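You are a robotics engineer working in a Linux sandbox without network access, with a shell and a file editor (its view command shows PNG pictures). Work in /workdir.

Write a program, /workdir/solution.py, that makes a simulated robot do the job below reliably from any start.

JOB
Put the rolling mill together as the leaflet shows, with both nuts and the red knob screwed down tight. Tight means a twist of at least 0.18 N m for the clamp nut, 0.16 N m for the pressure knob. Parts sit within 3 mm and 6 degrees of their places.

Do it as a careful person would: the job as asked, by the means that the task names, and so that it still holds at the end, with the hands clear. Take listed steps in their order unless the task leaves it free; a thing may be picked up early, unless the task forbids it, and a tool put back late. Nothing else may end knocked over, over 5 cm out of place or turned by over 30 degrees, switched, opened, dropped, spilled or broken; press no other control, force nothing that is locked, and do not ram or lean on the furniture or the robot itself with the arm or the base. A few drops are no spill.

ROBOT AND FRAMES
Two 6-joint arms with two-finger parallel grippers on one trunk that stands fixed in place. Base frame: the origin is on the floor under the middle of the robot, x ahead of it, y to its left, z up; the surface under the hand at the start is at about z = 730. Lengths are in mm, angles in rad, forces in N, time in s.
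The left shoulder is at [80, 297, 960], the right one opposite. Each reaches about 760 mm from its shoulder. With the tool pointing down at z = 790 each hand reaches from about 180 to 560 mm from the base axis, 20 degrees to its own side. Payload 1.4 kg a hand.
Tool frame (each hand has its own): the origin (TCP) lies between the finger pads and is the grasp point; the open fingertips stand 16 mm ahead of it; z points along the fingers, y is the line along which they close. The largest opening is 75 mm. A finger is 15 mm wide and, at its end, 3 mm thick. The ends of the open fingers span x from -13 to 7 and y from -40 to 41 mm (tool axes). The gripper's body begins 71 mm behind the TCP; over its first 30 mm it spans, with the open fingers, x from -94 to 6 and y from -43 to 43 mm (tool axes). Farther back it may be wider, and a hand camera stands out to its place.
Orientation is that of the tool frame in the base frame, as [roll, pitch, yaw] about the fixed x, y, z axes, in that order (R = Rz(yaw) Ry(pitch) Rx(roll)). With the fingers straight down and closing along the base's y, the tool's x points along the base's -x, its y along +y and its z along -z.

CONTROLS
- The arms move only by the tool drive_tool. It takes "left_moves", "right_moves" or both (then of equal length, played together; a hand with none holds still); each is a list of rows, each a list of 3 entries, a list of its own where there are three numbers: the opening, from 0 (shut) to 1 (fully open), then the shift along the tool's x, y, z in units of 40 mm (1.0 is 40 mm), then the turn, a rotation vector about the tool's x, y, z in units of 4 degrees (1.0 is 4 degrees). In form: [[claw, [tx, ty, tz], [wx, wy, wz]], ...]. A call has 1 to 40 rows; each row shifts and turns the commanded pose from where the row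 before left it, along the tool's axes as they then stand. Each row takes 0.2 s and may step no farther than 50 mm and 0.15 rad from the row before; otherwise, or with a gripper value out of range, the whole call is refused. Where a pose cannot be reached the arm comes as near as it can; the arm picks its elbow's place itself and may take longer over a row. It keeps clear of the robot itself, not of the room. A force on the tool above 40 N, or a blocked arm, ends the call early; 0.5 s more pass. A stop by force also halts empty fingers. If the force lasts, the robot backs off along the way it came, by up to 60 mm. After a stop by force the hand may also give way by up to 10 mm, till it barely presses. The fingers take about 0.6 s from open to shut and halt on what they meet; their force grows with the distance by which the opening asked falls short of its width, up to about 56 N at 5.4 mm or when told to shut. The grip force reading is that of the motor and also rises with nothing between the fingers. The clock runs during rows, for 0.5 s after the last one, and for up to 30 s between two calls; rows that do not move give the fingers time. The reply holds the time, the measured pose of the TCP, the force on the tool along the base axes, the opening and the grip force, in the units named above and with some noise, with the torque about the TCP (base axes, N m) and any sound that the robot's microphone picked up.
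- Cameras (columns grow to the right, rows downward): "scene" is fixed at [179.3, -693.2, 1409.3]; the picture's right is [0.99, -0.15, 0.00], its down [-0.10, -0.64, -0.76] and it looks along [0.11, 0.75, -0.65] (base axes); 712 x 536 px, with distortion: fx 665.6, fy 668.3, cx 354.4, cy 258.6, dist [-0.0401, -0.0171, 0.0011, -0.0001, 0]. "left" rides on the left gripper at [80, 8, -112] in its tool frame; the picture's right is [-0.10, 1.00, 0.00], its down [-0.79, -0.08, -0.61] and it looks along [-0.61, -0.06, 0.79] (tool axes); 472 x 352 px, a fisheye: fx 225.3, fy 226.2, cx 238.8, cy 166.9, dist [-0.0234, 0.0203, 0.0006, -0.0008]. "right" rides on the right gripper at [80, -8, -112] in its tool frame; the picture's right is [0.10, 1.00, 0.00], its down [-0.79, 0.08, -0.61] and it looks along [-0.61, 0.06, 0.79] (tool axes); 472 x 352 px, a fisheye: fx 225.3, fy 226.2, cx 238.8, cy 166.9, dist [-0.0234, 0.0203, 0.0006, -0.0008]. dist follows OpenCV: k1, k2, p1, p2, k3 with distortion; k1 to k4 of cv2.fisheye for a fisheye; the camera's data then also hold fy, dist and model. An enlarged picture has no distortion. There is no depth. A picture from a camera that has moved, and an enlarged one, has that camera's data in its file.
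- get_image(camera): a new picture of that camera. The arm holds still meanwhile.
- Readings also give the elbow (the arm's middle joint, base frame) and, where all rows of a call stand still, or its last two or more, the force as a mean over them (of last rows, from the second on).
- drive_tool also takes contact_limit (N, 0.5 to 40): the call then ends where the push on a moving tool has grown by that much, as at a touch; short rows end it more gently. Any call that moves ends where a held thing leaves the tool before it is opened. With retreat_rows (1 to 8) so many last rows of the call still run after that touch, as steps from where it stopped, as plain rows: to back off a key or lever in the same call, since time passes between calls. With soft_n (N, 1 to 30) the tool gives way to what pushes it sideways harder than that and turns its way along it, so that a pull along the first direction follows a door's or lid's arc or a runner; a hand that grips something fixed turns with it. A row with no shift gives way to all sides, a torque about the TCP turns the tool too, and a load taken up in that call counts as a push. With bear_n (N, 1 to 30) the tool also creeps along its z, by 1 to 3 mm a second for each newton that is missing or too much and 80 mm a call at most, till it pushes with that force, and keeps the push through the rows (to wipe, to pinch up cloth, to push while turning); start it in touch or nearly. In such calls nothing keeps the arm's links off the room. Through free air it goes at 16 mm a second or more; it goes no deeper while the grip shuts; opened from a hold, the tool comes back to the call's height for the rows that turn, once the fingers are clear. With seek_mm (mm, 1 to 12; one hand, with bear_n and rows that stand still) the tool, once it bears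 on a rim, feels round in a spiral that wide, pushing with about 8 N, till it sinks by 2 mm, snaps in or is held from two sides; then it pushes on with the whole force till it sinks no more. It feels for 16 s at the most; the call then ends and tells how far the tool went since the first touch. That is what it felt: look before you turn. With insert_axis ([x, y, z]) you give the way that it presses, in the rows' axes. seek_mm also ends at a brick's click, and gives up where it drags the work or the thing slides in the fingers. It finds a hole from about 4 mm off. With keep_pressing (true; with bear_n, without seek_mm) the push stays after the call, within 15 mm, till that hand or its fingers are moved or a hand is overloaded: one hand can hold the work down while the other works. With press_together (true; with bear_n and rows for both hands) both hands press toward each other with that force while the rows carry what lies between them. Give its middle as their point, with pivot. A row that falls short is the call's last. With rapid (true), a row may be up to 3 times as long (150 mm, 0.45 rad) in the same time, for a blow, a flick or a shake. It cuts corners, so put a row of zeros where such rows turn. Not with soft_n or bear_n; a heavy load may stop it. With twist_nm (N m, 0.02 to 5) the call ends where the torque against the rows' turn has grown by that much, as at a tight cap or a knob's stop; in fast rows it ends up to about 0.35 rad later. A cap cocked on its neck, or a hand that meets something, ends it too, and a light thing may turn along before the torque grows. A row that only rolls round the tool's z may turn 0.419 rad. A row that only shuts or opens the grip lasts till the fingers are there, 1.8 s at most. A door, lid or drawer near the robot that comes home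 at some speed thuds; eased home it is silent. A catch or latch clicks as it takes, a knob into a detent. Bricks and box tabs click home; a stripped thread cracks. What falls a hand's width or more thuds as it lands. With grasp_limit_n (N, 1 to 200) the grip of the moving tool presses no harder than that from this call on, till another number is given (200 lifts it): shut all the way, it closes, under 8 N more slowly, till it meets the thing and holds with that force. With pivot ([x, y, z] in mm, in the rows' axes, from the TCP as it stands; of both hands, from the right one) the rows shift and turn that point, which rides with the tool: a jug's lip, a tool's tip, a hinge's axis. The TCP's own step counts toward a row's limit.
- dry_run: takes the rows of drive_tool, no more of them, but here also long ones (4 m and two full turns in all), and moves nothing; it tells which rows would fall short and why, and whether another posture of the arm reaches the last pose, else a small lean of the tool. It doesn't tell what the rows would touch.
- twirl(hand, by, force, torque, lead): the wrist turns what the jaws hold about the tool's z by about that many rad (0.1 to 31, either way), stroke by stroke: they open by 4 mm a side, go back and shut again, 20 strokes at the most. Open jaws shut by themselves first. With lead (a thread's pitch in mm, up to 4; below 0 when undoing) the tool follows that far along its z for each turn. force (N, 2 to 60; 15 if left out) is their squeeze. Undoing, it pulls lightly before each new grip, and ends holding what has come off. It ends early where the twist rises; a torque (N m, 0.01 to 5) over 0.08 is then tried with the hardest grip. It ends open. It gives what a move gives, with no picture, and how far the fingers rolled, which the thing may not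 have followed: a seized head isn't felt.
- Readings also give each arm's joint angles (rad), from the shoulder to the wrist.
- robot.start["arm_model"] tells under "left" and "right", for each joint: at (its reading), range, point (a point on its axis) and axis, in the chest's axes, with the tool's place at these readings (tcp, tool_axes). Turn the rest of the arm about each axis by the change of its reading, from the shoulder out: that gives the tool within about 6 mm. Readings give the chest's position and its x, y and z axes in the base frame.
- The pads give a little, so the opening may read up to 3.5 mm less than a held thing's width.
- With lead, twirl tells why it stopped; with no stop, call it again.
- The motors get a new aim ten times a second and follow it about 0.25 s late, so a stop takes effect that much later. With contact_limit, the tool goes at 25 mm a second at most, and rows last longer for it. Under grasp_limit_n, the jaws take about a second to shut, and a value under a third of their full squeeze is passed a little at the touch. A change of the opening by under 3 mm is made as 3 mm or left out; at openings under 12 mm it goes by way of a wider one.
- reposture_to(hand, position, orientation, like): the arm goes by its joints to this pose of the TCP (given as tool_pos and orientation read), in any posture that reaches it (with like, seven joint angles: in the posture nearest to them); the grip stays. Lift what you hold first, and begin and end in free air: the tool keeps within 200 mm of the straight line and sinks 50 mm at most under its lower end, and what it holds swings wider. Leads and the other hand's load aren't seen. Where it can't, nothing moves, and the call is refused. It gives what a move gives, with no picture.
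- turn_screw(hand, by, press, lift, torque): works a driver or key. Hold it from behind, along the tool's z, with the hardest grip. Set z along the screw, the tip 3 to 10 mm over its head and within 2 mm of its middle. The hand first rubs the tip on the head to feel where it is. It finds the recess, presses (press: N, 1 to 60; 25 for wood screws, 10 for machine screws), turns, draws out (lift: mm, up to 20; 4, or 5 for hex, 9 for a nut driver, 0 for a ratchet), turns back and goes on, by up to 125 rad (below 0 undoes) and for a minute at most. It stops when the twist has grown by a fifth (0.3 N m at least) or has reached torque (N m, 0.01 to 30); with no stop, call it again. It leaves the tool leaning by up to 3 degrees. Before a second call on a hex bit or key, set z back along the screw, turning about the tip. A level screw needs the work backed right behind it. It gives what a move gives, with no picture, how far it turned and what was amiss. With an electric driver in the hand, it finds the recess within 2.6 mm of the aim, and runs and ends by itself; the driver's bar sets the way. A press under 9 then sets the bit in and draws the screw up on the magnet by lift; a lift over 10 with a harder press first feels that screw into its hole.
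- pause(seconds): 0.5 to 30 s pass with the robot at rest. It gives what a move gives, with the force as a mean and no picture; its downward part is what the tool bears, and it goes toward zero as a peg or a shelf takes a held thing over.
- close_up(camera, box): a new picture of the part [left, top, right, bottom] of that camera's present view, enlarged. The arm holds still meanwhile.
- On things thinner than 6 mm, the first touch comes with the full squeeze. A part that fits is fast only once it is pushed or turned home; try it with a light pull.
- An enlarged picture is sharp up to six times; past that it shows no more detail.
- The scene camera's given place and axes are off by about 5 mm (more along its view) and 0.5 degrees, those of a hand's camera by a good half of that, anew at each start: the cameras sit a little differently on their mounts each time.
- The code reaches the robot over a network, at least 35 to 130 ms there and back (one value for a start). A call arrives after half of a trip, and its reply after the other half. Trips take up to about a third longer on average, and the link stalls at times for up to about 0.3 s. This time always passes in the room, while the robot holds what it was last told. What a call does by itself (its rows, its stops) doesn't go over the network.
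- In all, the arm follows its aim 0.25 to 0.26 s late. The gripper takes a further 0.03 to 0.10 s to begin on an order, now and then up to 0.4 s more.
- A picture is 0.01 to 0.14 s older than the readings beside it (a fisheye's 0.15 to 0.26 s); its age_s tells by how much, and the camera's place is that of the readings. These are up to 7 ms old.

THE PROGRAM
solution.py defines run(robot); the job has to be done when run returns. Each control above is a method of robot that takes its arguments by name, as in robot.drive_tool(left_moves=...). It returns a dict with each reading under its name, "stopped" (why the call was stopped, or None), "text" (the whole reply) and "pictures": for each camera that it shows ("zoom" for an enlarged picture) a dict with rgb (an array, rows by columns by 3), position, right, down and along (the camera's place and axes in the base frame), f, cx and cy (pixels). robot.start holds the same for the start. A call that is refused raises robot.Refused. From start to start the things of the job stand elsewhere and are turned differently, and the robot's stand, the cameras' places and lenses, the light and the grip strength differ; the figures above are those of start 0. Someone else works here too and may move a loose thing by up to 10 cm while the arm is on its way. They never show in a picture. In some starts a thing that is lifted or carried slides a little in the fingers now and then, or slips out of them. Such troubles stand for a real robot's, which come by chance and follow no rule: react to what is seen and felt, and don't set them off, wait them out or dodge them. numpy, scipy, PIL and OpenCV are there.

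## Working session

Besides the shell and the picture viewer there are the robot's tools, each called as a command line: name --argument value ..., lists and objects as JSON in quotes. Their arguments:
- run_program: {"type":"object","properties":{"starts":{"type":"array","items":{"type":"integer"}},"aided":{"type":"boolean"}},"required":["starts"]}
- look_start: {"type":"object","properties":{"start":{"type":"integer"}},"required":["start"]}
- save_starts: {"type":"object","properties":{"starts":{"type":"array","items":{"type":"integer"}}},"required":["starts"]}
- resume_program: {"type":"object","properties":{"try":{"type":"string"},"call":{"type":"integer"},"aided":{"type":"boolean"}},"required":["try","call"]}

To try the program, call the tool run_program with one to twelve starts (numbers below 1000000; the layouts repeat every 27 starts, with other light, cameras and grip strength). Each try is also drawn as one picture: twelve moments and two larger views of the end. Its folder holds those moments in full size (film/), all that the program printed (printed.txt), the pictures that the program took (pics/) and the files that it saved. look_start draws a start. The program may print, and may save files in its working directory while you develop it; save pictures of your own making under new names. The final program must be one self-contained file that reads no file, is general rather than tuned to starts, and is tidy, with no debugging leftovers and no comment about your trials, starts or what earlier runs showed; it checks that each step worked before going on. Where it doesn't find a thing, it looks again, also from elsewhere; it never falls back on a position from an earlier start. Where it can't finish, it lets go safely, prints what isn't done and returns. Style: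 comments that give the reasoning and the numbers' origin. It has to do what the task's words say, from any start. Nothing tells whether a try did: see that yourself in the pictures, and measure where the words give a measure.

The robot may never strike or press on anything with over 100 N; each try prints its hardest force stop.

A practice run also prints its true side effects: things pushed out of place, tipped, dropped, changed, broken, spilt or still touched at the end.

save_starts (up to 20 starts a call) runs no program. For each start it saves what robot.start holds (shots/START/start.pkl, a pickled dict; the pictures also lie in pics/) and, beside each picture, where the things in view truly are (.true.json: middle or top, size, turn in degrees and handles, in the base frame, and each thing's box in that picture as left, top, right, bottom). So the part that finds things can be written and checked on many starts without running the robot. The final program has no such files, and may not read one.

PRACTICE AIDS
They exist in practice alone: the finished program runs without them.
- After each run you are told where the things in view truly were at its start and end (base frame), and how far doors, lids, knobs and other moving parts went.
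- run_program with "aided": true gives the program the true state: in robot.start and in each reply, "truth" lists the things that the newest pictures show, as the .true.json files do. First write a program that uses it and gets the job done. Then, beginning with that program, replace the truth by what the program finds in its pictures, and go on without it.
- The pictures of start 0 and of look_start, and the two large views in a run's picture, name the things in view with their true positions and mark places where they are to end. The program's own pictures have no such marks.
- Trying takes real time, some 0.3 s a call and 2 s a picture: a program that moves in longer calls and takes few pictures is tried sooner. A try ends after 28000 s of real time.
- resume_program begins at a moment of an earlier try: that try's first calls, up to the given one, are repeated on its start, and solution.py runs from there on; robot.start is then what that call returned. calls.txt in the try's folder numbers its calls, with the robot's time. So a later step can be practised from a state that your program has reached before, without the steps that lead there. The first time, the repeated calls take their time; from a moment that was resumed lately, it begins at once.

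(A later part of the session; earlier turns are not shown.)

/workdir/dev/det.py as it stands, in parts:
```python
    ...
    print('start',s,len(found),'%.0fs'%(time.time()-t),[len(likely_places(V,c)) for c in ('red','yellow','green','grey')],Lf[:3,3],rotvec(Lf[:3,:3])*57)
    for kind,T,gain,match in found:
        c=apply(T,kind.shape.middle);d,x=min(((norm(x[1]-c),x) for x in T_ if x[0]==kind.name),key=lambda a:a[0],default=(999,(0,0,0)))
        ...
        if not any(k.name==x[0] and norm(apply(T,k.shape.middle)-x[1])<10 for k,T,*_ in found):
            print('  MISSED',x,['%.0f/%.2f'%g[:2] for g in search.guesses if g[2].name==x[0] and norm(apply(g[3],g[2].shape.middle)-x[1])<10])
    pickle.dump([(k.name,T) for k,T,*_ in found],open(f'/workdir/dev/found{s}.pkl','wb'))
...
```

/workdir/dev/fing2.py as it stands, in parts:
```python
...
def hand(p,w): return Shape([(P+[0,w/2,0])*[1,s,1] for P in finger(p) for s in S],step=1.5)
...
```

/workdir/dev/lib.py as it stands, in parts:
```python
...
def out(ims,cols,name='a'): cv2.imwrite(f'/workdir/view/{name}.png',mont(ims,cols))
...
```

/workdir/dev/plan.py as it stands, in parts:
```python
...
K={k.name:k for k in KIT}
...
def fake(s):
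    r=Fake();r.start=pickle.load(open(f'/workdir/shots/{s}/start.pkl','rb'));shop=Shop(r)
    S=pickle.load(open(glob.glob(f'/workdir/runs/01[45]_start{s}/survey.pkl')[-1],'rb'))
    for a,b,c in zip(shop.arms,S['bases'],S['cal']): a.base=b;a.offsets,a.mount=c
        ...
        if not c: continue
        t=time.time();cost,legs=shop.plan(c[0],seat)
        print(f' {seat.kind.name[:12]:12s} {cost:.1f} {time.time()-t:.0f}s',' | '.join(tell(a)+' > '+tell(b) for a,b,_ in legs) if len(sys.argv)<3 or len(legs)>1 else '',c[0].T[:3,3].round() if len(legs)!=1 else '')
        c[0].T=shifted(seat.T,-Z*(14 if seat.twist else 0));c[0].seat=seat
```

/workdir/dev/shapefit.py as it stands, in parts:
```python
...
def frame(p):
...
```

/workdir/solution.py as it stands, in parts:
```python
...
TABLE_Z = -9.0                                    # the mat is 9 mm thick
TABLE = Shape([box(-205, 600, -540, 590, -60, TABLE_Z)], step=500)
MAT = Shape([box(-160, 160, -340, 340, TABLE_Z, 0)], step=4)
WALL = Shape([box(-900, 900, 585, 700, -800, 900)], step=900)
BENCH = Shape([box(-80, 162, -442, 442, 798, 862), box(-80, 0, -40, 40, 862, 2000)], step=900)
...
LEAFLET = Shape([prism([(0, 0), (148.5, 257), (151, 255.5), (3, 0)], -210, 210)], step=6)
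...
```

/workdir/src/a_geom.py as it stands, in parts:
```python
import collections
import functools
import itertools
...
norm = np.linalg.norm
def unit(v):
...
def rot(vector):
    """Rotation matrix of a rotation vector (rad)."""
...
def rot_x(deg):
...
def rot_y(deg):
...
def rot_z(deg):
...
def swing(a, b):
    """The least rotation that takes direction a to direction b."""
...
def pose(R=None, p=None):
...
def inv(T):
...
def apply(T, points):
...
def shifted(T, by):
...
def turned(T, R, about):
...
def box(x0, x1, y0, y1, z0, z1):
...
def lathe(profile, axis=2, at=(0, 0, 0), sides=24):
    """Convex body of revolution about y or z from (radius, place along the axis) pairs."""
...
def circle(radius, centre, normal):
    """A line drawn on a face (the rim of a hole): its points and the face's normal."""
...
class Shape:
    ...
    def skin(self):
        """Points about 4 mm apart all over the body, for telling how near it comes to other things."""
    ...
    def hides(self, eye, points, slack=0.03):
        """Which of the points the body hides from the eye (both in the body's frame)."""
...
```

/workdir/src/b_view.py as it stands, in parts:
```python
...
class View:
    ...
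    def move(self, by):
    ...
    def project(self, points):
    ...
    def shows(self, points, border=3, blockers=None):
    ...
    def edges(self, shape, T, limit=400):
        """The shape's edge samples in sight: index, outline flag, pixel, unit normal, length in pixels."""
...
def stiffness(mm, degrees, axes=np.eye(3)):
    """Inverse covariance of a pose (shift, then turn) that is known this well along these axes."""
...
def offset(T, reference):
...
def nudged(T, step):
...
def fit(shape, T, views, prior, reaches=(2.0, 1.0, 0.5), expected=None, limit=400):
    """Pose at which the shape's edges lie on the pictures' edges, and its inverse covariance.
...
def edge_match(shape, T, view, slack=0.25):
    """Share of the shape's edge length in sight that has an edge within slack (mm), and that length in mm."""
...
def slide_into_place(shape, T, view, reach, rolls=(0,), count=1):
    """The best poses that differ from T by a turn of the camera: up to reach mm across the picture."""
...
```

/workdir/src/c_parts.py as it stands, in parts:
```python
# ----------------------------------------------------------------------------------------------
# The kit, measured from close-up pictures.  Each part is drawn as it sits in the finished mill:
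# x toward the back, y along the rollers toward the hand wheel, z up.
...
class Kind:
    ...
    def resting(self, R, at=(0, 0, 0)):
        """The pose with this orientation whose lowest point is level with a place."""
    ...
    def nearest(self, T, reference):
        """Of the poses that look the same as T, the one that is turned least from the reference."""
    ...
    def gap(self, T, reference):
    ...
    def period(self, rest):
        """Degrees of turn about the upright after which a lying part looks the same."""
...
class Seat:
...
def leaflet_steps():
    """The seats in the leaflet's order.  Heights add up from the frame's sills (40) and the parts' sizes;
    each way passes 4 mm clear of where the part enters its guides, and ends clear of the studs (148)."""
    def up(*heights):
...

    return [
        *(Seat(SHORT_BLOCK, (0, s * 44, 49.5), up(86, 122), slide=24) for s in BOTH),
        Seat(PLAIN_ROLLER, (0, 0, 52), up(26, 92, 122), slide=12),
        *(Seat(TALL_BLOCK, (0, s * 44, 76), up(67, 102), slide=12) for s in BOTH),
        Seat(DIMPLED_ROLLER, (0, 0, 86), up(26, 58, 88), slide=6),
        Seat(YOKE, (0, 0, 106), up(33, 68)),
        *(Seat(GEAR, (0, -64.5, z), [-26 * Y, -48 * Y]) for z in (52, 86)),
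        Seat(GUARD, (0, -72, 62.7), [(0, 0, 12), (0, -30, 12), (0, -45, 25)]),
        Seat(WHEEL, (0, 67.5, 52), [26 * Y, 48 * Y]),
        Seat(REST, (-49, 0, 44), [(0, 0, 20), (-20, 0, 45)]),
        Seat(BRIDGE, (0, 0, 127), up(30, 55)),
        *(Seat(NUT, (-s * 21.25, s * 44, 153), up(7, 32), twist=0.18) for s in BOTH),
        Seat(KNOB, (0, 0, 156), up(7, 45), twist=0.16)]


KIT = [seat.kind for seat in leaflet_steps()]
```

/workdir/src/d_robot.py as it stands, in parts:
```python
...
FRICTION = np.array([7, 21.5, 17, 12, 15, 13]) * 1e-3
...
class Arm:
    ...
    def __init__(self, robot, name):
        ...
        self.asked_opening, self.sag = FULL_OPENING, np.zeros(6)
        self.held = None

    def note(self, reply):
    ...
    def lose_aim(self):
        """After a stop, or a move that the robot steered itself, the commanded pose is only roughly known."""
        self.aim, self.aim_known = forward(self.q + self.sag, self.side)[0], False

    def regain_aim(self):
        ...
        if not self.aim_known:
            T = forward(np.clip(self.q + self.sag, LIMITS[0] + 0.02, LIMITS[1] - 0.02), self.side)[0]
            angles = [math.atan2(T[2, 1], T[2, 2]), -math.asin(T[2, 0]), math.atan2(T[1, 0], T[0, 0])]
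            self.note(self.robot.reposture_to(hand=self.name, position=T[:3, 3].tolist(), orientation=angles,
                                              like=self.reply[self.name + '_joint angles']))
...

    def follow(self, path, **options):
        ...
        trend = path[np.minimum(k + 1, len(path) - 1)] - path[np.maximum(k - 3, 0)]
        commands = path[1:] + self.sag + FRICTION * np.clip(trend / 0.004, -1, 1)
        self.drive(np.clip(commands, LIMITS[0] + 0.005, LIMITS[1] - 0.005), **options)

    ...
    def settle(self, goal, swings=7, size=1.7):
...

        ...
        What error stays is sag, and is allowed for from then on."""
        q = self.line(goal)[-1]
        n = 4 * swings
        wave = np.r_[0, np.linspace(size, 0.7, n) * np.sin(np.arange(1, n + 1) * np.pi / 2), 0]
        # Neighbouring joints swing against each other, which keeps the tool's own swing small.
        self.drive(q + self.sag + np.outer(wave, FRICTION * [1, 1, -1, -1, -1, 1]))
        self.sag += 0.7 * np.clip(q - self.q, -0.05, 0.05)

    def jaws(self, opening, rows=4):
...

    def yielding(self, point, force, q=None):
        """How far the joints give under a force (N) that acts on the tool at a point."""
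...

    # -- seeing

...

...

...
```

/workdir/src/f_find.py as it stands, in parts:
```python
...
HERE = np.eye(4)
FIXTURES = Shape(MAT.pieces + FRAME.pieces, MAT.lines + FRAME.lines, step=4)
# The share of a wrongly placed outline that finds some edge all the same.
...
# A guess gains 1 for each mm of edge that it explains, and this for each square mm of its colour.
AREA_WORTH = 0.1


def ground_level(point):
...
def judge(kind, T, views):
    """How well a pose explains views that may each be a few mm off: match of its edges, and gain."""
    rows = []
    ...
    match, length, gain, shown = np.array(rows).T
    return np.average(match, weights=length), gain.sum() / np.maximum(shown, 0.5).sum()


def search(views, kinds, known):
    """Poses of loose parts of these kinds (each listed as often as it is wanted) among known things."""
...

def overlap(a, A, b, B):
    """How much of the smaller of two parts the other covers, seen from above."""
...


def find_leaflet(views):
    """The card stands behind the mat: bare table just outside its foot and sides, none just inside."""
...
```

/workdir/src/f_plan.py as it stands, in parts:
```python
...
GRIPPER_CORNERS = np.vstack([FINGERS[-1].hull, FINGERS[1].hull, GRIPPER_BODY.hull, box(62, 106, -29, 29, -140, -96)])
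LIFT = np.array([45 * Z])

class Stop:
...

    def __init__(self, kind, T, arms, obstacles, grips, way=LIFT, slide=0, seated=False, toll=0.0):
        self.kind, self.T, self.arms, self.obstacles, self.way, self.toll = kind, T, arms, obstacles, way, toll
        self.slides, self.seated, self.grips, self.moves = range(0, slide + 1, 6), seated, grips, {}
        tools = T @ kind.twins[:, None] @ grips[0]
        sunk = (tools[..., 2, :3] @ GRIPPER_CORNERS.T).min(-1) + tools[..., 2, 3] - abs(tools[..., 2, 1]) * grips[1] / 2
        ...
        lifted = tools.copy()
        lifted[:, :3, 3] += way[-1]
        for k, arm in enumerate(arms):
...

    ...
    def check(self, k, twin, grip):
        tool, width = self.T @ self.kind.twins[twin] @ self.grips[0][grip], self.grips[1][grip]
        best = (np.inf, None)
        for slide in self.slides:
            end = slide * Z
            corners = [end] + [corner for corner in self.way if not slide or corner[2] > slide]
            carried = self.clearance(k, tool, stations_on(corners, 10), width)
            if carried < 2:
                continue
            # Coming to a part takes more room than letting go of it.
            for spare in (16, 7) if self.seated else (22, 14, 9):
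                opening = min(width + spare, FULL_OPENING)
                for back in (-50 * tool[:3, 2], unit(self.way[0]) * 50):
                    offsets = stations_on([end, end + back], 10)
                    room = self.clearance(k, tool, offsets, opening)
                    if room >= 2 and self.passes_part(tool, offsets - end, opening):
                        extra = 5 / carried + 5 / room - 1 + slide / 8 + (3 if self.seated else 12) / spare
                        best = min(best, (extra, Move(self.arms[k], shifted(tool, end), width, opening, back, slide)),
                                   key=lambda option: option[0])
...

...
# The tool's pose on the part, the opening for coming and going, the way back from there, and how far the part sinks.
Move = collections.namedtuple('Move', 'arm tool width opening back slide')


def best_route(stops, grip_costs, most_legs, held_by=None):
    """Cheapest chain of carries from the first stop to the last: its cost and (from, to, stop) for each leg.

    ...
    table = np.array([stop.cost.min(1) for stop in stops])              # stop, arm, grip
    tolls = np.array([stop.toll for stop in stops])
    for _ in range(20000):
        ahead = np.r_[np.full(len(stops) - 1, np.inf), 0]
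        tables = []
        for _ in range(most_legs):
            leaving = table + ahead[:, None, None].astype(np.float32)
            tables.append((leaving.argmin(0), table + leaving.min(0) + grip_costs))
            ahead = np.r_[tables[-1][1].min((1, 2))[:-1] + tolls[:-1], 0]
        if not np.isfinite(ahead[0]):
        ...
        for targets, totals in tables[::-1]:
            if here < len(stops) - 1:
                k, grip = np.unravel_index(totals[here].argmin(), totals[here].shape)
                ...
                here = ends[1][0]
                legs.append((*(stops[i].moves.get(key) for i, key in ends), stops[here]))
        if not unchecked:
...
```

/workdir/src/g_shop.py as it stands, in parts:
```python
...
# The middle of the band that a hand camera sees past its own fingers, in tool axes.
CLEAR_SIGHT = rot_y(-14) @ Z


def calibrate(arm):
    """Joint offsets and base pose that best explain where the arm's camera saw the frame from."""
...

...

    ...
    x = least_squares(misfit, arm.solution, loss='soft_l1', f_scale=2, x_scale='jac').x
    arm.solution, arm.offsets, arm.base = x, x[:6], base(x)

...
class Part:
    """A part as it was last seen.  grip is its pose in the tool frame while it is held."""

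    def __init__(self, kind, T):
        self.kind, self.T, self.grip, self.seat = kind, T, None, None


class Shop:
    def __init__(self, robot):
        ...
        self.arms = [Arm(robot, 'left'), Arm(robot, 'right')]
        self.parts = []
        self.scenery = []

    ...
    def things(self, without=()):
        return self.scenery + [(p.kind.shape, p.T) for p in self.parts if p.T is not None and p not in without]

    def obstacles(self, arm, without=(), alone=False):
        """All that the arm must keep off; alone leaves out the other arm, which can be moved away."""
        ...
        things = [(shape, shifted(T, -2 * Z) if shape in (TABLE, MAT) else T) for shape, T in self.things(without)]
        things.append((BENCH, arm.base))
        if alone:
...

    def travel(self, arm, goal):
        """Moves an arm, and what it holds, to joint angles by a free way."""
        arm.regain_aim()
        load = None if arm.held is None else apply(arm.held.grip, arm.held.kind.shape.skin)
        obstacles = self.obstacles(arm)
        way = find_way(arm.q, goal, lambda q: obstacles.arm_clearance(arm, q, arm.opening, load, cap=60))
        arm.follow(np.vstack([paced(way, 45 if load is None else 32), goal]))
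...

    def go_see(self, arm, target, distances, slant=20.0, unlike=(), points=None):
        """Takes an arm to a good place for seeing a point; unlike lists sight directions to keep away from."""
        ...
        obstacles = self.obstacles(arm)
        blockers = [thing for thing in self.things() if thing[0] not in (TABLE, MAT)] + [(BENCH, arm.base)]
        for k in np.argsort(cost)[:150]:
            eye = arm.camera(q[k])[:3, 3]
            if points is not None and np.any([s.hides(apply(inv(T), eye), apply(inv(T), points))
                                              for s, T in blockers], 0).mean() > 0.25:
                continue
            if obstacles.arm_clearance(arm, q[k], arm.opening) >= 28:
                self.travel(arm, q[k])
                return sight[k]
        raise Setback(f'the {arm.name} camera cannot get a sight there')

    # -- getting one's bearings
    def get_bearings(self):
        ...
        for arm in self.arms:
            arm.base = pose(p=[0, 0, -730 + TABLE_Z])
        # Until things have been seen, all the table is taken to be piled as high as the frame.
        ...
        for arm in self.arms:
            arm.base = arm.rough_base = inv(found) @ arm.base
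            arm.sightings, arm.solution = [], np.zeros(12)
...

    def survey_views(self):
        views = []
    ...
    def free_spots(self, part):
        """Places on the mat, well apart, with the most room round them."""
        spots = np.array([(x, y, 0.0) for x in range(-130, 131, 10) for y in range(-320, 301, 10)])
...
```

```bash
cd /workdir
python - <<'E'
s=open('src/f_find.py').read()
a=s.index("def search(");b=s.index("def overlap(")
s=s[:a]+'''def search(views, kinds, known, wanted=lambda place: True):
    """Poses of loose parts of these kinds (each listed as often as it may occur) among known things."""
    for view in views:
        weigh_pixels(view, known)
    places = {colour: list(filter(wanted, likely_places(views, colour))) for colour in {kind.colour for kind in kinds}}
    guesses = []
    for kind in dict.fromkeys(kinds):
        reach, tried, rough, taken = 10 + 0.4 * kind.shape.radius, [], [], []
        for place in places[kind.colour]:
            if all(norm(place - other) > 0.8 * reach for other in tried):
                tried.append(place)
                ring = lathe([(kind.shape.radius, 10)], at=place, sides=12)
                ranked = sorted(views, key=lambda v: norm(v.project(place) - v.size / 2) / 2000 - v.shows(ring).mean())
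                for view in ranked[:2]:
                    if view.shows(place[None])[0]:
                        rough += [(*found, view) for found in best_lies(kind, place, view, reach)]
        for gain, T, source in sorted(rough, key=lambda r: -r[0]):
            if len(taken) == min(8, 2 * len(views)) + 6 * kinds.count(kind) or gain < -20:
                break
            if all(max(np.divide(kind.gap(T, other), (6, 25))) > 1 for other in taken):
                taken.append(T)
                shares = np.array([coverage(view, kind.shape, T) for view in views])
                good = [views[k] for k in np.argsort(-shares)[:3] if shares[k] >= 0.6 * shares.max()]
                T = fit(kind.shape, T, [source], stiffness([8, 8, 3], 12), (3, 2, 1.2), limit=120)[0]
                both = fit(kind.shape, T, good, stiffness(8, 15), (4, 3, 2), limit=120)[0]
                guesses.append(max((judge(kind, U, good) for U in (T, both)), key=lambda guess: guess.gain))
    found = []
    for guess in sorted(guesses, key=lambda guess: -guess.gain):
        spare = kinds.count(guess.kind) > sum(other.kind is guess.kind for other in found)
        if spare and guess.match > 0.4 and guess.gain > 25 and all(overlap(guess, other) < 0.45 for other in found):
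            found.append(guess)
    search.guesses = guesses
    return found


def merge(kind, T, views):
    """Fits each view by itself and averages them, allowing 1.2 mm and 0.4 degrees for the view's own pose."""
    for reaches in ((3, 2, 1), (1.5, 0.7)):
        total, pull = 0, 0
        for view in views:
            own = (slide_into_place(kind.shape, T, view, 5) or [T])[0]
            own, information = fit(kind.shape, own, [view], stiffness(6, 10), reaches, limit=250)
            information = np.linalg.inv(np.linalg.inv(information) + np.linalg.inv(stiffness(1.2, 0.4)))
            total, pull = total + information, pull + information @ offset(own, T)
        T = nudged(T, np.linalg.solve(total, pull))
    return T


def refine(guess, views):
    """A part may lean on the mat's rim or on a nest: tries leaning poses near a guess, and keeps the best."""
    kind, centre = guess.kind, apply(guess.T, guess.kind.shape.middle)
    leans = [rot_z(way) @ rot_x(lean) @ rot_z(turn - way) @ guess.T[:3, :3]
             for lean in (12, 25) for way in range(0, 360, 45) for turn in (-8, 0, 8)]
    tries = [T for view in views for _, T in best_lies(kind, centre, view, 9, [kind.resting(R) for R in leans], 2)]
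    return max((judge(kind, merge(kind, T, views), views) for T in [guess.T] + tries), key=lambda guess: guess.gain)


def overlap(a, b):
    """How much of the smaller of two parts the other covers from above.  Unlike colours are not mixed up."""
    if {a.kind.colour, b.kind.colour} == {'yellow', 'green'}:
        return 0.0
    outlines = [cv2.convexHull(apply(p.T, p.kind.shape.hull)[:, :2].astype(np.float32)) for p in (a, b)]
    return cv2.intersectConvexConvex(*outlines)[0] / min(map(cv2.contourArea, outlines))


def follow_up(view, shape, T, prior, reach, tries=()):
    """Fits a shape that is within reach (mm) of where it is expected: its pose, match and edge length in sight."""
    starts = [T, *tries] + [U for start in (T, *tries) for U in slide_into_place(shape, start, view, reach, count=2)]
    fits = [fit(shape, U, [view], prior, (2.5, 1.5, 0.8), expected=T, limit=150)[0] for U in starts]
    best = max(fits, key=lambda U: edge_match(shape, U, view, 0.4)[0] - 0.004 * offset(U, T) @ prior @ offset(U, T))
    best = fit(shape, best, [view], prior, (0.8, 0.5), expected=T, limit=600)[0]
    return best, *edge_match(shape, best, view, 0.4)


'''+s[s.index("def find_leaflet("):]
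s=s.replace('''    """How well a pose explains views that may each be a few mm off: match of its edges, and gain."""''','''    """How well a pose explains views that may each be a few mm off."""''')
s=s.replace("    return np.average(match, weights=length), gain.sum() / np.maximum(shown, 0.5).sum()","    return Guess(kind, T, np.average(match, weights=length), gain.sum() / np.maximum(shown, 0.5).sum())")
s=s.replace("AREA_WORTH = 0.1\n","AREA_WORTH = 0.1\nGuess = collections.namedtuple('Guess', 'kind T match gain')\n")
open('src/f_find.py','w').write(s)

s=open('src/c_parts.py').read()
s=s.replace("each way passes 4 mm clear","each way passes 7 mm clear")
s=s.replace("up(86, 122), slide=24","up(89, 124), slide=24").replace("up(26, 92, 122)","up(26, 94, 124)").replace("up(67, 102)","up(70, 105)").replace("up(26, 58, 88)","up(26, 60, 90)").replace("up(33, 68)","up(36, 70)")
s=s.replace("[-26 * Y, -48 * Y]","[(0, -29, 0), (0, -42, 40)]").replace("[26 * Y, 48 * Y]","[(0, 29, 0), (0, 42, 40)]").replace("[(0, 0, 20), (-20, 0, 45)]","[(0, 0, 23), (-20, 0, 48)]").replace("up(30, 55)","up(33, 58)").replace("up(7, 32)","up(9, 34)").replace("up(7, 45)","up(9, 45)").replace("[(0, 0, 12), (0, -30, 12), (0, -45, 25)]","[(0, 0, 14), (0, -34, 14), (0, -45, 35)]")
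open('src/c_parts.py','w').write(s)

s=open('src/f_plan.py').read()
s=s.replace("LIFT = np.array([45 * Z])","LIFT = np.array([8 * Z, 45 * Z])")
s=s.replace("way=LIFT, slide=0, seated=False, toll=0.0):","seat=None, toll=0.0, goal=False):")
s=s.replace('''        self.kind, self.T, self.arms, self.obstacles, self.way, self.toll = kind, T, arms, obstacles, way, toll
        self.slides, self.seated, self.grips, self.moves = range(0, slide + 1, 6), seated, grips, {}
''','''        self.kind, self.T, self.arms, self.obstacles, self.grips = kind, T, arms, obstacles, grips
        self.seat, self.toll, self.goal, self.moves = seat, toll, goal, {}
        self.way, self.slides = (seat.way, range(0, seat.slide + 1, 6)) if seat else (LIFT, [0])
''').replace("lifted[:, :3, 3] += way[-1]","lifted[:, :3, 3] += self.way[-1]").replace("self.seated","self.seat")
s=s.replace("Move(self.arms[k], shifted(tool, end), width, opening, back, slide)","Move(self, self.arms[k], tool, width, opening, back, slide)")
s=s.replace("'Move', 'arm tool width opening back slide'","'Move', 'stop arm tool width opening back slide'")
s=s.replace("most_legs, held_by=None):","most_legs):").replace("from the first stop to the last: its cost and (from, to, stop) for each leg","from the first stop to a goal: its cost, and the two moves of each leg")
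s=s.replace('''    tolls = np.array([stop.toll for stop in stops])
''','''    tolls, goals = np.array([stop.toll for stop in stops]), np.array([stop.goal for stop in stops])
''')
s=s.replace("ahead = np.r_[np.full(len(stops) - 1, np.inf), 0]","ahead = np.where(goals, tolls, np.inf)")
s=s.replace("ahead = np.r_[tables[-1][1].min((1, 2))[:-1] + tolls[:-1], 0]","ahead = np.where(goals, 0, tables[-1][1].min((1, 2))) + tolls")
s=s.replace("if here < len(stops) - 1:","if not goals[here]:")
s=s.replace("legs.append((*(stops[i].moves.get(key) for i, key in ends), stops[here]))","legs.append([stops[i].moves.get(key) for i, key in ends])")
s=s.replace('''def best_route(''','''class InHand:
    """Stands for the first stop when the part is already held: only the last of the grips is open to it."""
    toll, goal = 0.0, False

    def __init__(self, arm_number, grips):
        self.cost = np.full((2, 1, len(grips[1])), np.inf, np.float32)
        self.cost[arm_number, 0, -1] = 0
        self.moves = {(arm_number, 0, len(grips[1]) - 1): None}


def best_route(''')
open('src/f_plan.py','w').write(s)

s=open('src/d_robot.py').read()
s=s.replace("commands = path[1:] + self.sag + FRICTION","commands = path[1:] + [self.lead(q) for q in path[1:]] + FRICTION")
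s=s.replace("self.drive(q + self.sag + np.outer(wave","self.drive(q + self.lead(q) + np.outer(wave")
s=s.replace("forward(self.q + self.sag, self.side)[0], False","forward(self.q + self.lead(self.q), self.side)[0], False")
s=s.replace("np.clip(self.q + self.sag, LIMITS[0] + 0.02","np.clip(self.q + self.lead(self.q), LIMITS[0] + 0.02")
a=s.index("    def yielding(");b=s.index("    # -- seeing")
s=s[:a]+'''    def lead(self, q):
        """How far the command must lead the joints against their sag and the weight of what is held."""
        if self.held is None:
            return self.sag
        height = (self.tool(q + np.vstack([np.zeros(6), 1e-4 * np.eye(6)])) @ self.held.grip)[:, 2, 3]
        return self.sag + (height[1:] - height[0]) / 1e-4 * 9.81e-6 * self.held.kind.grams / SPRING

'''+s[b:]
s=s.replace("        self.held = None\n","        self.held, self.way_out = None, []\n")
open('src/d_robot.py','w').write(s)

s=open('src/g_shop.py').read()
s=s[:s.index("    def survey_views(self):")]
s=s.replace('''    def __init__(self, kind, T):
        self.kind, self.T, self.grip, self.seat = kind, T, None, None
''','''    def __init__(self, kind, T, sure=False):
        self.kind, self.T, self.sure, self.grip, self.seat = kind, T, sure, None, None
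''').replace("grip is its pose in the tool frame while it is held.","sure: from close by.  grip: its pose in the tool frame while it is held.")
s=s.replace("for p in self.parts if p.T is not None and p not in without]","for p in self.parts if p.grip is None and p not in without]")
s=s.replace("arm.solution, arm.offsets, arm.base = x, x[:6], base(x)","arm.solution, arm.offsets, arm.base, arm.usual_base = x, x[:6], base(x), base(x)")
s=s.replace("arm.base = pose(p=[0, 0, -730 + TABLE_Z])","arm.base = arm.usual_base = pose(p=[0, 0, -730 + TABLE_Z])").replace("arm.base = arm.rough_base = inv","arm.base = arm.usual_base = arm.rough_base = inv")
s=s.replace('''        arm.regain_aim()
        load = None if arm.held is None else apply(arm.held.grip, arm.held.kind.shape.skin)
        obstacles = self.obstacles(arm)
''','''        self.back_out(arm)
        arm.regain_aim()
        arm.base = arm.usual_base
        load = None if arm.held is None else apply(arm.held.grip, arm.held.kind.shape.skin)
        obstacles = self.obstacles(arm, extra=[(LOW_THINGS, HERE)])
''')
s=s.replace("def obstacles(self, arm, without=(), alone=False):","def obstacles(self, arm, without=(), alone=False, extra=()):").replace("things.append((BENCH, arm.base))","things += [(BENCH, arm.base), *extra]")
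s=s.replace('''    def travel(self''','''    def back_out(self, arm):
        """Leaves a cramped place by the way that was kept for that."""
        while arm.way_out:
            arm.glide(arm.way_out.pop(0), 6)

    def travel(self''')
s=s.replace("CLEAR_SIGHT = rot_y(-14) @ Z\n","CLEAR_SIGHT = rot_y(-14) @ Z\n# Hands travel above this, in case a part lies where none was seen.\nLOW_THINGS = Shape([box(-205, 600, -540, 590, -60, 28)], step=500)\n")
s=s.replace("        self.parts = []\n        self.scenery = []","        self.parts, self.scenery, self.hunches = [], [], []")
s+='''    # -- finding parts

    def loose(self):
        return [part for part in self.parts if part.seat is None and part.grip is None]

    def unseated_kinds(self):
        kinds = list(KIT)
        for part in self.parts:
            if part not in self.loose():
                kinds.remove(part.kind)
        return kinds

    def landmarks(self, parts):
        return [thing for thing in self.scenery if thing[0] is LEAFLET] + [(part.kind.shape, part.T) for part in parts]

    def survey(self, slant=20):
        """Looks over the whole table with both cameras, and notes what was seen but not made out as hunches."""
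        views = []
        for arm, rows in zip(self.arms, ((425, 255, 85), (-425, -255, -85))):
            self.park(self.other(arm))
            for k, y in enumerate(rows):
                for x in (-100, 30, 160)[::-1 if k % 2 else 1]:
                    with contextlib.suppress(Setback):
                        self.go_see(arm, np.array([x, y, 0.0]), (380, 430, 330), slant)
                        views.append(arm.look(lathe([(145, 10)], at=(x, y, 0))))
                        register(views[-1])
        if not self.landmarks([]):
            self.scenery = [(TABLE, HERE), (MAT, HERE), (WALL, HERE), (FRAME, HERE), (LEAFLET, find_leaflet(views))]
        seated = [part for part in self.parts if part.seat]
        self.parts = seated + [Part(guess.kind, guess.T) for guess in search(views, self.unseated_kinds(), self.landmarks(seated))]
        for view in views:
            weigh_pixels(view, self.landmarks(self.parts))
        self.hunches = [(colour, place) for colour in ('red', 'yellow', 'green', 'grey') for place in likely_places(views, colour)]
        return views

    def inspect(self, spot, radius, suspect=None):
        """Looks closely at a spot from two sides, and replaces what was believed to lie there by what does."""
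        arms = sorted(self.arms, key=lambda arm: norm(apply(inv(arm.base), spot)[:2] - [60, 300 * arm.side]))
        region, views = lathe([(radius, -8), (0.7 * radius, 0.7 * radius)], at=spot, sides=8), []
        others = [part for part in self.parts if part is not suspect and part.grip is None]
        for arm in arms:
            sights = []
            with contextlib.suppress(Setback):
                self.park(self.other(arm))
                while len(views) < 2:
                    sights.append(self.go_see(arm, spot, np.array([170, 220, 270, 330]) + 1.2 * radius, 28, sights, suspect))
                    views.append(arm.look(region))
                    register(views[-1])
            if len(views) == 2:
                break
        if not views:
            raise Setback('no camera can get a sight of the place')
        settled = [part for part in others if part.seat or norm(part.T[:3, 3] - spot) > radius]
        for view in views:
            view.blockers += [(FRAME, HERE)] + self.landmarks([part for part in settled if part.seat])
        found = search(views, self.unseated_kinds(), self.landmarks(settled), lambda place: norm((place - spot)[:2]) < radius)
        found = [refine(guess, views) for guess in found if min(coverage(v, guess.kind.shape, guess.T) for v in views) > 0.6]
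        found = [Part(guess.kind, guess.T, sure=True) for guess in found if guess.match > 0.45]
        self.parts = [part for part in self.parts if part is not suspect and (
            part not in self.loose() or all(overlap(part, new) < 0.45 for new in found))] + found
        self.hunches = [hunch for hunch in self.hunches if norm((hunch[1] - spot)[:2]) > 0.7 * radius]
        return views, found
'''
s=s.replace("slant=20.0, unlike=(), points=None):","slant=20.0, unlike=(), part=None):")
s=s.replace('''        blockers = [thing for thing in self.things() if thing[0] not in (TABLE, MAT)] + [(BENCH, arm.base)]
''','''        blockers = [thing for thing in self.things([part]) if thing[0] not in (TABLE, MAT)] + [(BENCH, arm.base)]
        points = None if part is None else apply(part.T, part.kind.shape.skin[::len(part.kind.shape.skin) // 30])
''')
s=s.replace('''        for k in np.argsort(cost)[:150]:
            eye = arm.camera(q[k])[:3, 3]
            if points is not None and np.any([s.hides(apply(inv(T), eye), apply(inv(T), points))
                                              for s, T in blockers], 0).mean() > 0.25:
                continue
            if obstacles.arm_clearance(arm, q[k], arm.opening) >= 28:
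                self.travel(arm, q[k])
                return sight[k]
        raise Setback(f'the {arm.name} camera cannot get a sight there')
''','''        best = (np.inf, None)
        for k in np.argsort(cost)[:600]:
            if cost[k] >= best[0]:
                break
            eye, hidden = arm.camera(q[k])[:3, 3], 0
            if points is not None:
                hidden = np.any([s.hides(apply(inv(T), eye), apply(inv(T), points)) for s, T in blockers], 0).mean()
            if cost[k] + 12 * hidden < best[0] and obstacles.arm_clearance(arm, q[k], arm.opening) >= 28:
                best = (cost[k] + 12 * hidden, k)
        if best[1] is None:
            raise Setback(f'the {arm.name} camera cannot get a sight there')
        self.travel(arm, q[best[1]])
        return sight[best[1]]
''')
open('src/g_shop.py','w').write(s)
E
sed -i 's/^import functools$/import contextlib\nimport functools/' src/a_geom.py
cat > src/h_work.py <<'E'


# ----------------------------------------------------------------------------------------------
# The assembly: find a part, take it, line it up by sight, put it in, and see that it sits.
# ----------------------------------------------------------------------------------------------

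def note(*words):
    pass


class Fitter(Shop):

    # -- choosing

    def find(self, kind):
        """A loose part of a kind, seen from close by."""
        for slant in (None, 35, 10):
            if slant:
                self.survey(slant)
            for _ in range(30):
                known = [part for part in self.loose() if part.kind is kind]
                colour = 'grey' if kind.colour == 'dark' else kind.colour
                hunches = [place for other, place in self.hunches if other == colour]
                # A part that was only seen from afar may have been taken for another of its colour.
                alike = [part for part in self.loose() if not part.sure and part.kind.colour in (colour, kind.colour)]
                if any(part.sure for part in known):
                    return next(part for part in known if part.sure)
                if known or alike and len(hunches) < 3:
                    self.check_on(min(known or alike, key=lambda part: norm(part.T[:3, 3])))
                elif hunches:
                    self.inspect(hunches[0], 60)
                else:
                    break
        raise Setback(f'no {kind.name} was found')

    def check_on(self, part):
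        """Looks where a part should be and, if nothing is there, as far round as it may have been moved."""
        spot, radius = apply(part.T, part.kind.shape.middle), part.kind.shape.radius
        if not self.inspect(spot, radius + 18, part)[1]:
            self.inspect(spot, radius + 110)

    def free_spots(self, part, keep_off):
        """Places on the mat, well apart, with the most room round them."""
        spots = np.array([(x, y, 0.0) for x in range(-130, 131, 10) for y in range(-320, 301, 10)])
        others = [apply(T, shape.skin) for shape, T in self.things([part]) if shape not in (TABLE, MAT, WALL)]
        room = cKDTree(np.vstack([*others, *keep_off, MAT.point[MAT.point[:, 2] > 1]])[:, :2]).query(spots[:, :2])[0]
        room = np.minimum(room - part.kind.shape.radius, 1.5 * np.minimum(spots - MAT.low, MAT.high - spots)[:, :2].min(1) - 30)
        merit, found = np.where(room > 8, np.minimum(room, 50) - norm(spots, axis=1) / 20, -np.inf), []
        while len(found) < 7 and np.isfinite(merit.max()):
            found.append(spots[merit.argmax()])
            merit[norm(spots - found[-1], axis=1) < 80] = -np.inf
        return found

    def route(self, part, seat, ignoring=(), keep_off=()):
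        """Cost and legs of the best way to get a part to a seat or, with none, just out of the way."""
        kind, grips = part.kind, grips_of(part.kind)
        obstacles = [self.obstacles(arm, [part, *ignoring], alone=True) for arm in self.arms]
        holder = next((k for k, arm in enumerate(self.arms) if arm.held is part), None)
        if holder is not None:
            own = [inv(part.grip)[None], np.array([part.width]), np.zeros(1)]
            grips = [np.concatenate(pair) for pair in zip(grips, own)]

        def ends(grips):
            first = Stop(kind, part.T, self.arms, obstacles, grips) if holder is None else InHand(holder, grips)
            return first, [Stop(kind, seat.T, self.arms, obstacles, grips, seat, goal=True)] if seat else []

        first, last = ends(grips if holder is None else own)
        cost, legs = best_route([first, *last], (grips if holder is None else own)[2], 1)
        if cost > 14:
            first, last = (first, last) if holder is None else ends(grips)
            layovers = [Stop(kind, shifted(pose(rot_z(yaw)) @ rest, spot), self.arms, obstacles, grips, None, 5 + k, not seat)
                        for spot in self.free_spots(part, keep_off) for k, rest in enumerate(kind.rests[:kind.steady])
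                        for yaw in range(0, kind.period(rest), 30)]
            cost, legs = best_route([first, *layovers, *last], grips[2], 4)
        return cost, legs

    # -- handling

    def watch(self, arm, part, reach):
        """Fits a lying part anew from where the hand is, so that the arm's own errors drop out."""
        shape = part.kind.shape
        view = arm.look(apply(part.T, shape.hull + np.sign(shape.hull - shape.middle) * reach / 2))
        view.blockers += [(FRAME, HERE)] + [(p.kind.shape, p.T) for p in self.parts if p is not part and p.grip is None]
        T, match, length = follow_up(view, shape, part.T, stiffness(reach / 2.5, 2.5), reach)
        note('watch', view, [(shape, T)], match, length, offset(T, part.T))
        if match < 0.4:
            part.sure = False
            raise Setback(f'the {part.kind.name} is not where it was')
        part.T = part.kind.nearest(T, part.T)

    def feel(self, arm):
        """Fits the held part in the hand.  The pads fix it along their closing line; it may have slid between them."""
        part, tool = arm.held, arm.tool()
        if arm.opening < part.width - 7:
            raise Setback(f'the {part.kind.name} is not in the hand')
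        shape, T = part.kind.shape, tool @ part.grip
        view = arm.look(apply(T, shape.hull + np.sign(shape.hull - shape.middle) * 4))
        swivelled = [turned(T, rot(tool[:3, 1] * angle), tool[:3, 3]) for angle in (-0.3, -0.12, 0.12, 0.3)]
        found, match, length = follow_up(view, shape, T, stiffness([4, 1.5, 4], [3, 8, 3], tool[:3, :3]), 7, swivelled)
        note('feel', view, [(shape, found)], match, length, offset(inv(tool) @ found, part.grip))
        if match < 0.35:
            raise Setback(f'the {part.kind.name} cannot be made out in the hand')
        part.grip = inv(tool) @ part.kind.nearest(found, T)

    def take_bearing(self, arm, near):
        """Corrects the arm's pose, for its present posture, by a sight of the frame."""
        points = FRAME.point[norm(FRAME.point - near, axis=1) < 110]
        view = arm.look(points[np.isin(np.arange(len(points)), np.argsort(-apply(inv(arm.camera()), points)[:, 2])[:-len(points) // 10])])
        view.blockers += [(p.kind.shape, p.T if p.grip is None else arm.tool() @ p.grip) for p in self.parts]
        T, match, length = follow_up(view, FRAME, HERE, stiffness(3, 0.7), 6)
        note('bearing', view, [(FRAME, T)], match, length, offset(T, HERE))
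        if match > 0.4 and length > 60:
            arm.base = inv(T) @ arm.base

    def take(self, part, move):
        arm, kind = move.arm, part.kind
        hold = inv(part.T) @ move.tool
        self.park(self.other(arm))
        arm.asked_opening = move.opening
        self.travel(arm, arm.reach(shifted(move.tool, move.back)))
        self.watch(arm, part, 10)
        arm.way_out = [shifted(part.T @ hold, move.back)]
        # Line up with the fingertips just short of the part, then go in in one straight run.
        short = min(40, 24 - apply(inv(hold), kind.shape.skin)[:, 2].min()) * unit(move.back)
        arm.glide(shifted(part.T @ hold, short), 6)
        for _ in range(3):
            arm.settle(shifted(part.T @ hold, short))
            self.watch(arm, part, 6)
            miss = gap(arm.tool(), shifted(part.T @ hold, short))
            note('hover', miss)
            if miss[0] < min(2.0, 0.25 * (move.opening - move.width)) and miss[1] < 2.5:
                break
        arm.glide(part.T @ hold, 3)
        self.watch(arm, part, 6)
        note('at grip', offset(arm.tool(), part.T @ hold))
        if gap(arm.tool(), part.T @ hold)[0] > 5:
            raise Setback(f'the hand did not get round the {kind.name}')
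        arm.jaws(0, 5)
        note('width', arm.opening, move.width)
        if abs(arm.opening - move.width + 2) > 5:
            arm.jaws(move.opening)
            part.sure = False
            raise Setback(f'the fingers did not close squarely on the {kind.name}')
        # Closing squares the part to the pads, as in the grip that was planned.
        grip = inv(arm.tool()) @ part.T
        planned = inv(hold)
        part.grip = pose(swing(grip[:3, :3] @ planned[1, :3], Y) @ grip[:3, :3], grip[:3, 3] * [1, 0, 1] + planned[1, 3] * Y)
        arm.held, part.width = part, move.width
        arm.way_out = [shifted(arm.tool(), corner) for corner in move.stop.way]
        self.back_out(arm)
        self.feel(arm)

    def line_up(self, arm, goal, seat, within):
        """Brings the held part to a pose, by sight of it and of the frame, and returns the tool's pose for that."""
        part = arm.held
        for _ in range(5):
            arm.settle(goal @ inv(part.grip))
            self.feel(arm)
            if seat:
                self.take_bearing(arm, seat.T[:3, 3])
            miss = gap(arm.tool() @ part.grip, goal)
            note('lined up', offset(arm.tool() @ part.grip, goal), arm.sag * 1000)
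            if miss[0] < within and miss[1] < 1.2 * within:
                break

    def advance(self, arm, goal):
        """Moves the held part straight to a pose in short runs; how far short it stopped where something holds it."""
        start = arm.tool() @ arm.held.grip
        length, way = gap(start, goal)[0], unit(goal[:3, 3] - start[:3, 3])
        for done in [*np.arange(13, length - 4, 22), length]:
            target = shifted(goal, (done - length) * way) @ inv(arm.held.grip)
            arm.follow(arm.line(target, 2.5 if done <= 13 else 3.5))
            behind = (target[:3, 3] - arm.tool()[:3, 3]) @ way
            note('advance', done, offset(arm.tool(), target))
            if behind > 3:
                arm.shake(target)
                behind = (target[:3, 3] - arm.tool()[:3, 3]) @ way
                note('shaken', offset(arm.tool(), target))
                if behind > 3:
                    return length - done + behind
        return behind

    def leave(self, move):
        arm, stop, part = move.arm, move.stop, move.arm.held
        place = move.tool @ part.grip
        poses = [shifted(place, corner) for corner in stop.way[::-1] if not move.slide or corner[2] > move.slide + 5]
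        poses.append(shifted(place, move.slide * Z))
        self.travel(arm, arm.reach(poses[0] @ inv(part.grip)))
        arm.way_out = [arm.tool()]
        self.feel(arm)
        arm.glide(poses[1] @ inv(part.grip), 6)
        for hover, goal in zip(poses[1:], poses[2:]):
            arm.way_out.insert(0, hover @ inv(part.grip))
            for attempt in range(4):
                self.line_up(arm, hover, stop.seat, 0.8 if stop.seat else 2.0)
                short = self.advance(arm, goal)
                if short <= 3 or not stop.seat:
                    break
                arm.glide(hover @ inv(part.grip), 4)
            else:
                raise Setback(f'the {part.kind.name} does not go in')
        self.let_go(arm, move)
        part.T, part.seat, part.sure = place, stop.seat, False
        self.back_out(arm)

    def let_go(self, arm, move):
        part = arm.held
        part.T, part.grip, arm.held = arm.tool() @ part.grip, None, None
        arm.drive([arm.q + arm.sag] * 2)
        arm.jaws(move.opening)
        arm.way_out = [shifted(arm.tool(), move.back)]

    def verify(self, arm, part):
        """Whether a part that was just let go sits in its place."""
        shape, seat = part.kind.shape, part.seat
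        self.take_bearing(arm, seat.T[:3, 3])
        view = arm.look(apply(part.T, shape.hull + np.sign(shape.hull - shape.middle) * 8))
        view.blockers += [(FRAME, HERE)] + [(p.kind.shape, p.T) for p in self.parts if p is not part]
        T, match, length = follow_up(view, shape, part.T, stiffness(3, 3), 8)
        note('verify', view, [(shape, T)], match, length, offset(T, part.T))
        return True

    def install(self, seat):
        for _ in range(10):
            try:
                part = next((arm.held for arm in self.arms if arm.held), None) or self.find(seat.kind)
                cost, legs = self.route(part, seat)
                note('route', cost, legs)
                if not legs:
                    raise Setback(f'no way to take the {seat.kind.name} was found')
                take, leave = legs[0]
                if take:
                    self.take(part, take)
                    continue
                self.leave(leave)
                if part.seat and self.verify(leave.arm, part):
                    return True
            except Setback as setback:
                print(setback)
                self.recover()
        return False

    def recover(self):
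        for arm in self.arms:
            part = arm.held
            if part and arm.opening < part.width - 7:
                part.T, part.grip, part.sure, arm.held = part.kind.resting(np.eye(3), arm.tool()[:3, 3] * [1, 1, 0]), None, False, None
            self.back_out(arm)
E
python - <<'E'
s=open('/workdir/src/d_robot.py').read()
s=s.replace('''        q = self.line(goal)[-1]
        n = 4 * swings
''','''        q = self.shake(goal, swings, size)
        self.sag += 0.7 * np.clip(q - self.q, -0.05, 0.05)

    def shake(self, goal, swings=5, size=1.7):
        q, n = self.line(goal)[-1], 4 * swings
''').replace('''[1, 1, -1, -1, -1, 1]))
        self.sag += 0.7 * np.clip(q - self.q, -0.05, 0.05)
''','''[1, 1, -1, -1, -1, 1]))
        return q
''')
open('/workdir/src/d_robot.py','w').write(s)
E
cat > dev/hook_dev.py <<'E'
import pickle,traceback,sys,time,os,json
np.set_printoptions(precision=1,suppress=True,linewidth=200)
CFG=json.load(open('/workdir/dev/cfg.json'))
LOG=open('log.txt','w',buffering=1);COUNT=[0];SHOP=[None];CALLS=[0];T0=time.time()
def pack(v): return dict(png=cv2.imencode('.png',v.rgb)[1],T=v.T,f=v.f,centre=v.centre,blockers=[T for _,T in v.blockers[:3]],arm='')
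def tell(m): return 'hand' if m is None else '%s tilt%.0f x%s w%.0f+%.0f s%d @%s'%(m.arm.name[0],np.degrees(np.arccos(-m.tool[2,2])),np.round(m.tool[:3,0],1),m.width,m.opening-m.width,m.slide,m.tool[:3,3].round())
def overlay(view,items):
    im=view.rgb[:,:,::-1].copy()
    for sh,T in items:
        for (u,v) in view.edges(sh,T,3000)[2]: cv2.circle(im,(int(u*16),int(v*16)),9,(255,0,255),-1,cv2.LINE_AA,4)
    return im
def fmt(w):
    if isinstance(w,np.ndarray) and w.shape==(6,) and abs(w[3:]).max()<.7: return str(w*[1,1,1,57.3,57.3,57.3])
    if isinstance(w,(float,np.floating)): return '%.2f'%w
    if isinstance(w,tuple): return ' '.join(map(fmt,w))
    return str(w)
def note(tag,*w):
    if w and isinstance(w[0],View):
        COUNT[0]+=1;im=overlay(w[0],w[1]);cv2.putText(im,f'{COUNT[0]} {tag}',(3,16),0,.6,(0,255,255),1);os.makedirs('v',exist_ok=True);cv2.imwrite(f'v/{COUNT[0]}.jpg',im)
        pickle.dump(dict(pack(w[0]),blockers=[(NAMES.get(id(s)),T) for s,T in w[0].blockers],items=[(NAMES.get(id(s)),T) for s,T in w[1]]),open(f'v/{COUNT[0]}.pkl','wb'));w=('#%d'%COUNT[0],)+w[2:]
    if tag=='route': w=(w[0],' | '.join(tell(a)+' > '+tell(b) for a,b in w[1]))
    print(f'c{CALLS[0]}',tag,*map(fmt,w),file=LOG)
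NAMES={id(k.shape):k.name for k in KIT};NAMES.update({id(FRAME):'FRAME',id(GRIPPER_BODY):'body',id(FINGERS[-1]):'f-1',id(FINGERS[1]):'f1',id(LEAFLET):'LEAFLET',id(FIXTURES):'FIXTURES'})
class Counted:
    def __init__(s,r): s.r=r;s.start=r.start;s.Refused=r.Refused;s.last=r.start
    def __getattr__(s,n):
        f=getattr(s.r,n)
        def g(**k):
            CALLS[0]+=1;x=f(**k);s.last=x
            if x.get('stopped') or n in('twirl','reposture_to'): note('REPLY',n,x['text'][:CFG.get('text',300)].replace('\n','; '))
            elif 'sound' in x['text'].lower() or 'microphone' in x['text'].lower(): note('SOUND',[l for l in x['text'].split('\n') if 'sound' in l.lower() or 'microphone' in l.lower()])
            return x
        return g
class Dev(Fitter):
    def inspect(s,spot,radius,suspect=None):
        views,found=super().inspect(spot,radius,suspect)
        for v in views: note('inspect',v,[(p.kind.shape,p.T) for p in found])
        note('found',spot.round(),radius,[(p.kind.name,p.T[:3,3].round(),p.T[2,:3].round(2)) for p in found],'%.0f'%(time.time()-T0));return views,found
    def survey(s,*a):
        views=super().survey(*a)
        pickle.dump(dict(views=[pack(v) for v in views],bases=[a.base for a in s.arms],cal=[(a.offsets,a.mount) for a in s.arms]),open('survey.pkl','wb'))
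        note('survey',len(s.parts),'missing',[k.name for k in dict.fromkeys(KIT) if sum(p.kind is k for p in s.parts)<KIT.count(k)],len(s.hunches),'%.0f'%(time.time()-T0))
def save(shop,k):
    A=[{n:v for n,v in a.__dict__.items() if n not in('robot','reply','lens','held')} for a in shop.arms]
    pickle.dump(dict(arms=A,leaflet=shop.scenery[-1][1],hunches=shop.hunches,step=k,parts=[(p.kind.name,p.T,p.sure,None if p.seat is None else SEATS.index(p.seat)) for p in shop.parts]),open(f'state{k}.pkl','wb'))
    note('STEP',k,SEATS[k].kind.name if k<16 else 'end','%.0f'%(time.time()-T0))
def load(robot,path):
    S=pickle.load(open(path,'rb'));pics=pickle.load(open('/workdir/shots/0/start.pkl','rb'))['pictures']
    lens=path.rsplit('/',1)[0]+'/lens.pkl';robot.start=dict(robot.start,pictures=pickle.load(open(lens,'rb')))
    shop=Dev(robot)
    for a,d in zip(shop.arms,S['arms']): a.__dict__.update(d)
    shop.scenery=[(TABLE,HERE),(MAT,HERE),(WALL,HERE),(FRAME,HERE),(LEAFLET,S['leaflet'])];shop.hunches=S['hunches'];K={k.name:k for k in KIT}
    for n,T,sure,k in S['parts']:
        p=Part(K[n],T,sure);shop.parts.append(p)
        if k is not None: p.seat=SEATS[k];SEATS[k].part=p
    return shop,S['step']
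SEATS=leaflet_steps()
def run(robot):
  try:
    robot=Counted(robot)
    if CFG.get('state') and robot.start['clock']>0: shop,first=load(robot,CFG['state'])
    else:
        shop=Dev(robot);first=0;shop.get_bearings();shop.survey()
    pickle.dump(robot.start['pictures'],open('lens.pkl','wb'))
    if CFG.get('script'):
        exec(open(CFG['script']).read(),globals(),locals());return
    for k in range(first,CFG.get('last',16)):
        if k in CFG.get('skip',[]): continue
        save(shop,k)
        if not shop.install(SEATS[k]): print('FAILED',k);break
    else: save(shop,k+1)
  except Exception: traceback.print_exc(file=sys.stdout)
E
echo '{"last":2}' > dev/cfg.json; python dev/build.py hook_dev && cd dev && python - <<'E'
s=open('det.py').read()
s=s.replace("for kind,T,gain,match in found","for kind,T,match,gain in found").replace("['%.0f/%.2f'%g[:2] for g in search.guesses if g[2].name==x[0] and norm(apply(g[3],g[2].shape.middle)-x[1])<10]","['%.2f/%.0f'%g[2:] for g in search.guesses if g[0].name==x[0] and norm(apply(g[1],g[0].shape.middle)-x[1])<10]")
open('det.py','w').write(s)
s=open('plan.py').read()
s=s.replace("shop=Shop(r)","shop=Fitter(r)").replace("shop.plan(","shop.route(").replace("for a,b,_ in legs","for a,b in legs")
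open('plan.py','w').write(s)
E
OMP_NUM_THREADS=1 python det.py 17 & OMP_NUM_THREADS=1 timeout 200 python plan.py 17; wait
```

```text
start 17 16 29s [2, 49, 12, 146] [239.08 -41.17  -8.91] [ 0.   -0.    7.09]
start 17 [401.  85.]
 short bearin 5.5 1s l tilt31 x[-0.1  0.9 -0.5] w24+22 s0 > l tilt30 x[-0.9  0.  -0.5] w24+16 s6 
 short bearin 4.5 1s l tilt3 x[-0.3  0.9 -0. ] w24+22 s0 > l tilt0 x[-1.  0. -0.] w24+16 s6 
 plain roller 5.1 8s l tilt16 x[-0.3  0.9 -0.3] w34+22 s0 > l tilt33 x[ 0.1  1.  -0.2] w34+16 s12 
 tall bearing 5.6 0s l tilt30 x[-0.5 -0.7 -0.5] w24+22 s0 > l tilt30 x[-0.9  0.  -0.5] w24+16 s0 
 tall bearing 3.4 1s l tilt1 x[-0.7  0.7 -0. ] w24+22 s0 > l tilt0 x[-1.  0. -0.] w24+16 s0 
 dimpled roll 4.2 2s l tilt3 x[ 0. -1. -0.] w34+22 s0 > l tilt30 x[-0.  1. -0.] w34+7 s0 
 pressure yok 12.1 1s r tilt13 x[-0.7 -0.7  0.2] w26+22 s0 > r tilt15 x[-0.   1.   0.3] w26+22 s0 | r tilt30 x[-0.  -0.9 -0.5] w26+22 s0 > r tilt30 x[-0.  -0.9 -0.5] w26+16 s0 [-134. -320.   15.]
 steel gear   5.4 4s l tilt15 x[-0.6 -0.7  0.3] w37+22 s0 > l tilt21 x[-0.1  1.   0.2] w37+16 s0 
 steel gear   12.4 18s l tilt33 x[-0.1 -0.8  0.5] w14+22 s0 > l tilt0 x[-0.9 -0.5 -0. ] w14+22 s0 | l tilt0 x[-0.5  0.9 -0. ] w37+22 s0 > l tilt15 x[0. 1. 0.] w37+16 s0 [170. -13.  10.]
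 gear guard   10.8 21s l tilt45 x[-0.7  0.  -0.7] w52+22 s0 > l tilt45 x[ 0.  -0.7  0.7] w52+22 s0 | l tilt0 x[-0.  1. -0.] w52+22 s0 > l tilt0 x[-0.  1. -0.] w52+16 s0 [ -13. -238.   32.]
 hand wheel   5.1 0s l tilt46 x[-0.6 -0.4 -0.7] w71+4 s0 > l tilt45 x[-0.  -0.7  0.7] w71+4 s0 
 feed rest    3.5 3s l tilt30 x[-0.1 -0.9 -0.5] w56+19 s0 > l tilt30 x[-0.9  0.  -0.5] w56+16 s0 
 bridge plate 2.5 0s r tilt29 x[ 0.  -0.9 -0.5] w58+17 s0 > r tilt30 x[-0.  -0.9 -0.5] w58+16 s0 
 clamp nut    4.5 2s r tilt33 x[ 0.4 -0.7  0.5] w24+22 s0 > r tilt30 x[ 0.8 -0.4  0.5] w24+16 s0 
 clamp nut    7.4 0s r tilt42 x[-0.6  0.4 -0.7] w24+9 s0 > r tilt45 x[-0.2 -0.7 -0.7] w24+16 s0 
 pressure kno 14.3 19s r tilt37 x[-0.4 -0.7 -0.6] w36+22 s0 > r tilt48 x[-0.2 -0.7 -0.7] w36+22 s0 | l tilt29 x[-0.  -0.9  0.5] w36+22 s0 > l tilt45 x[-0.7  0.  -0.7] w36+16 s0 [ 166. -182.    6.]
```

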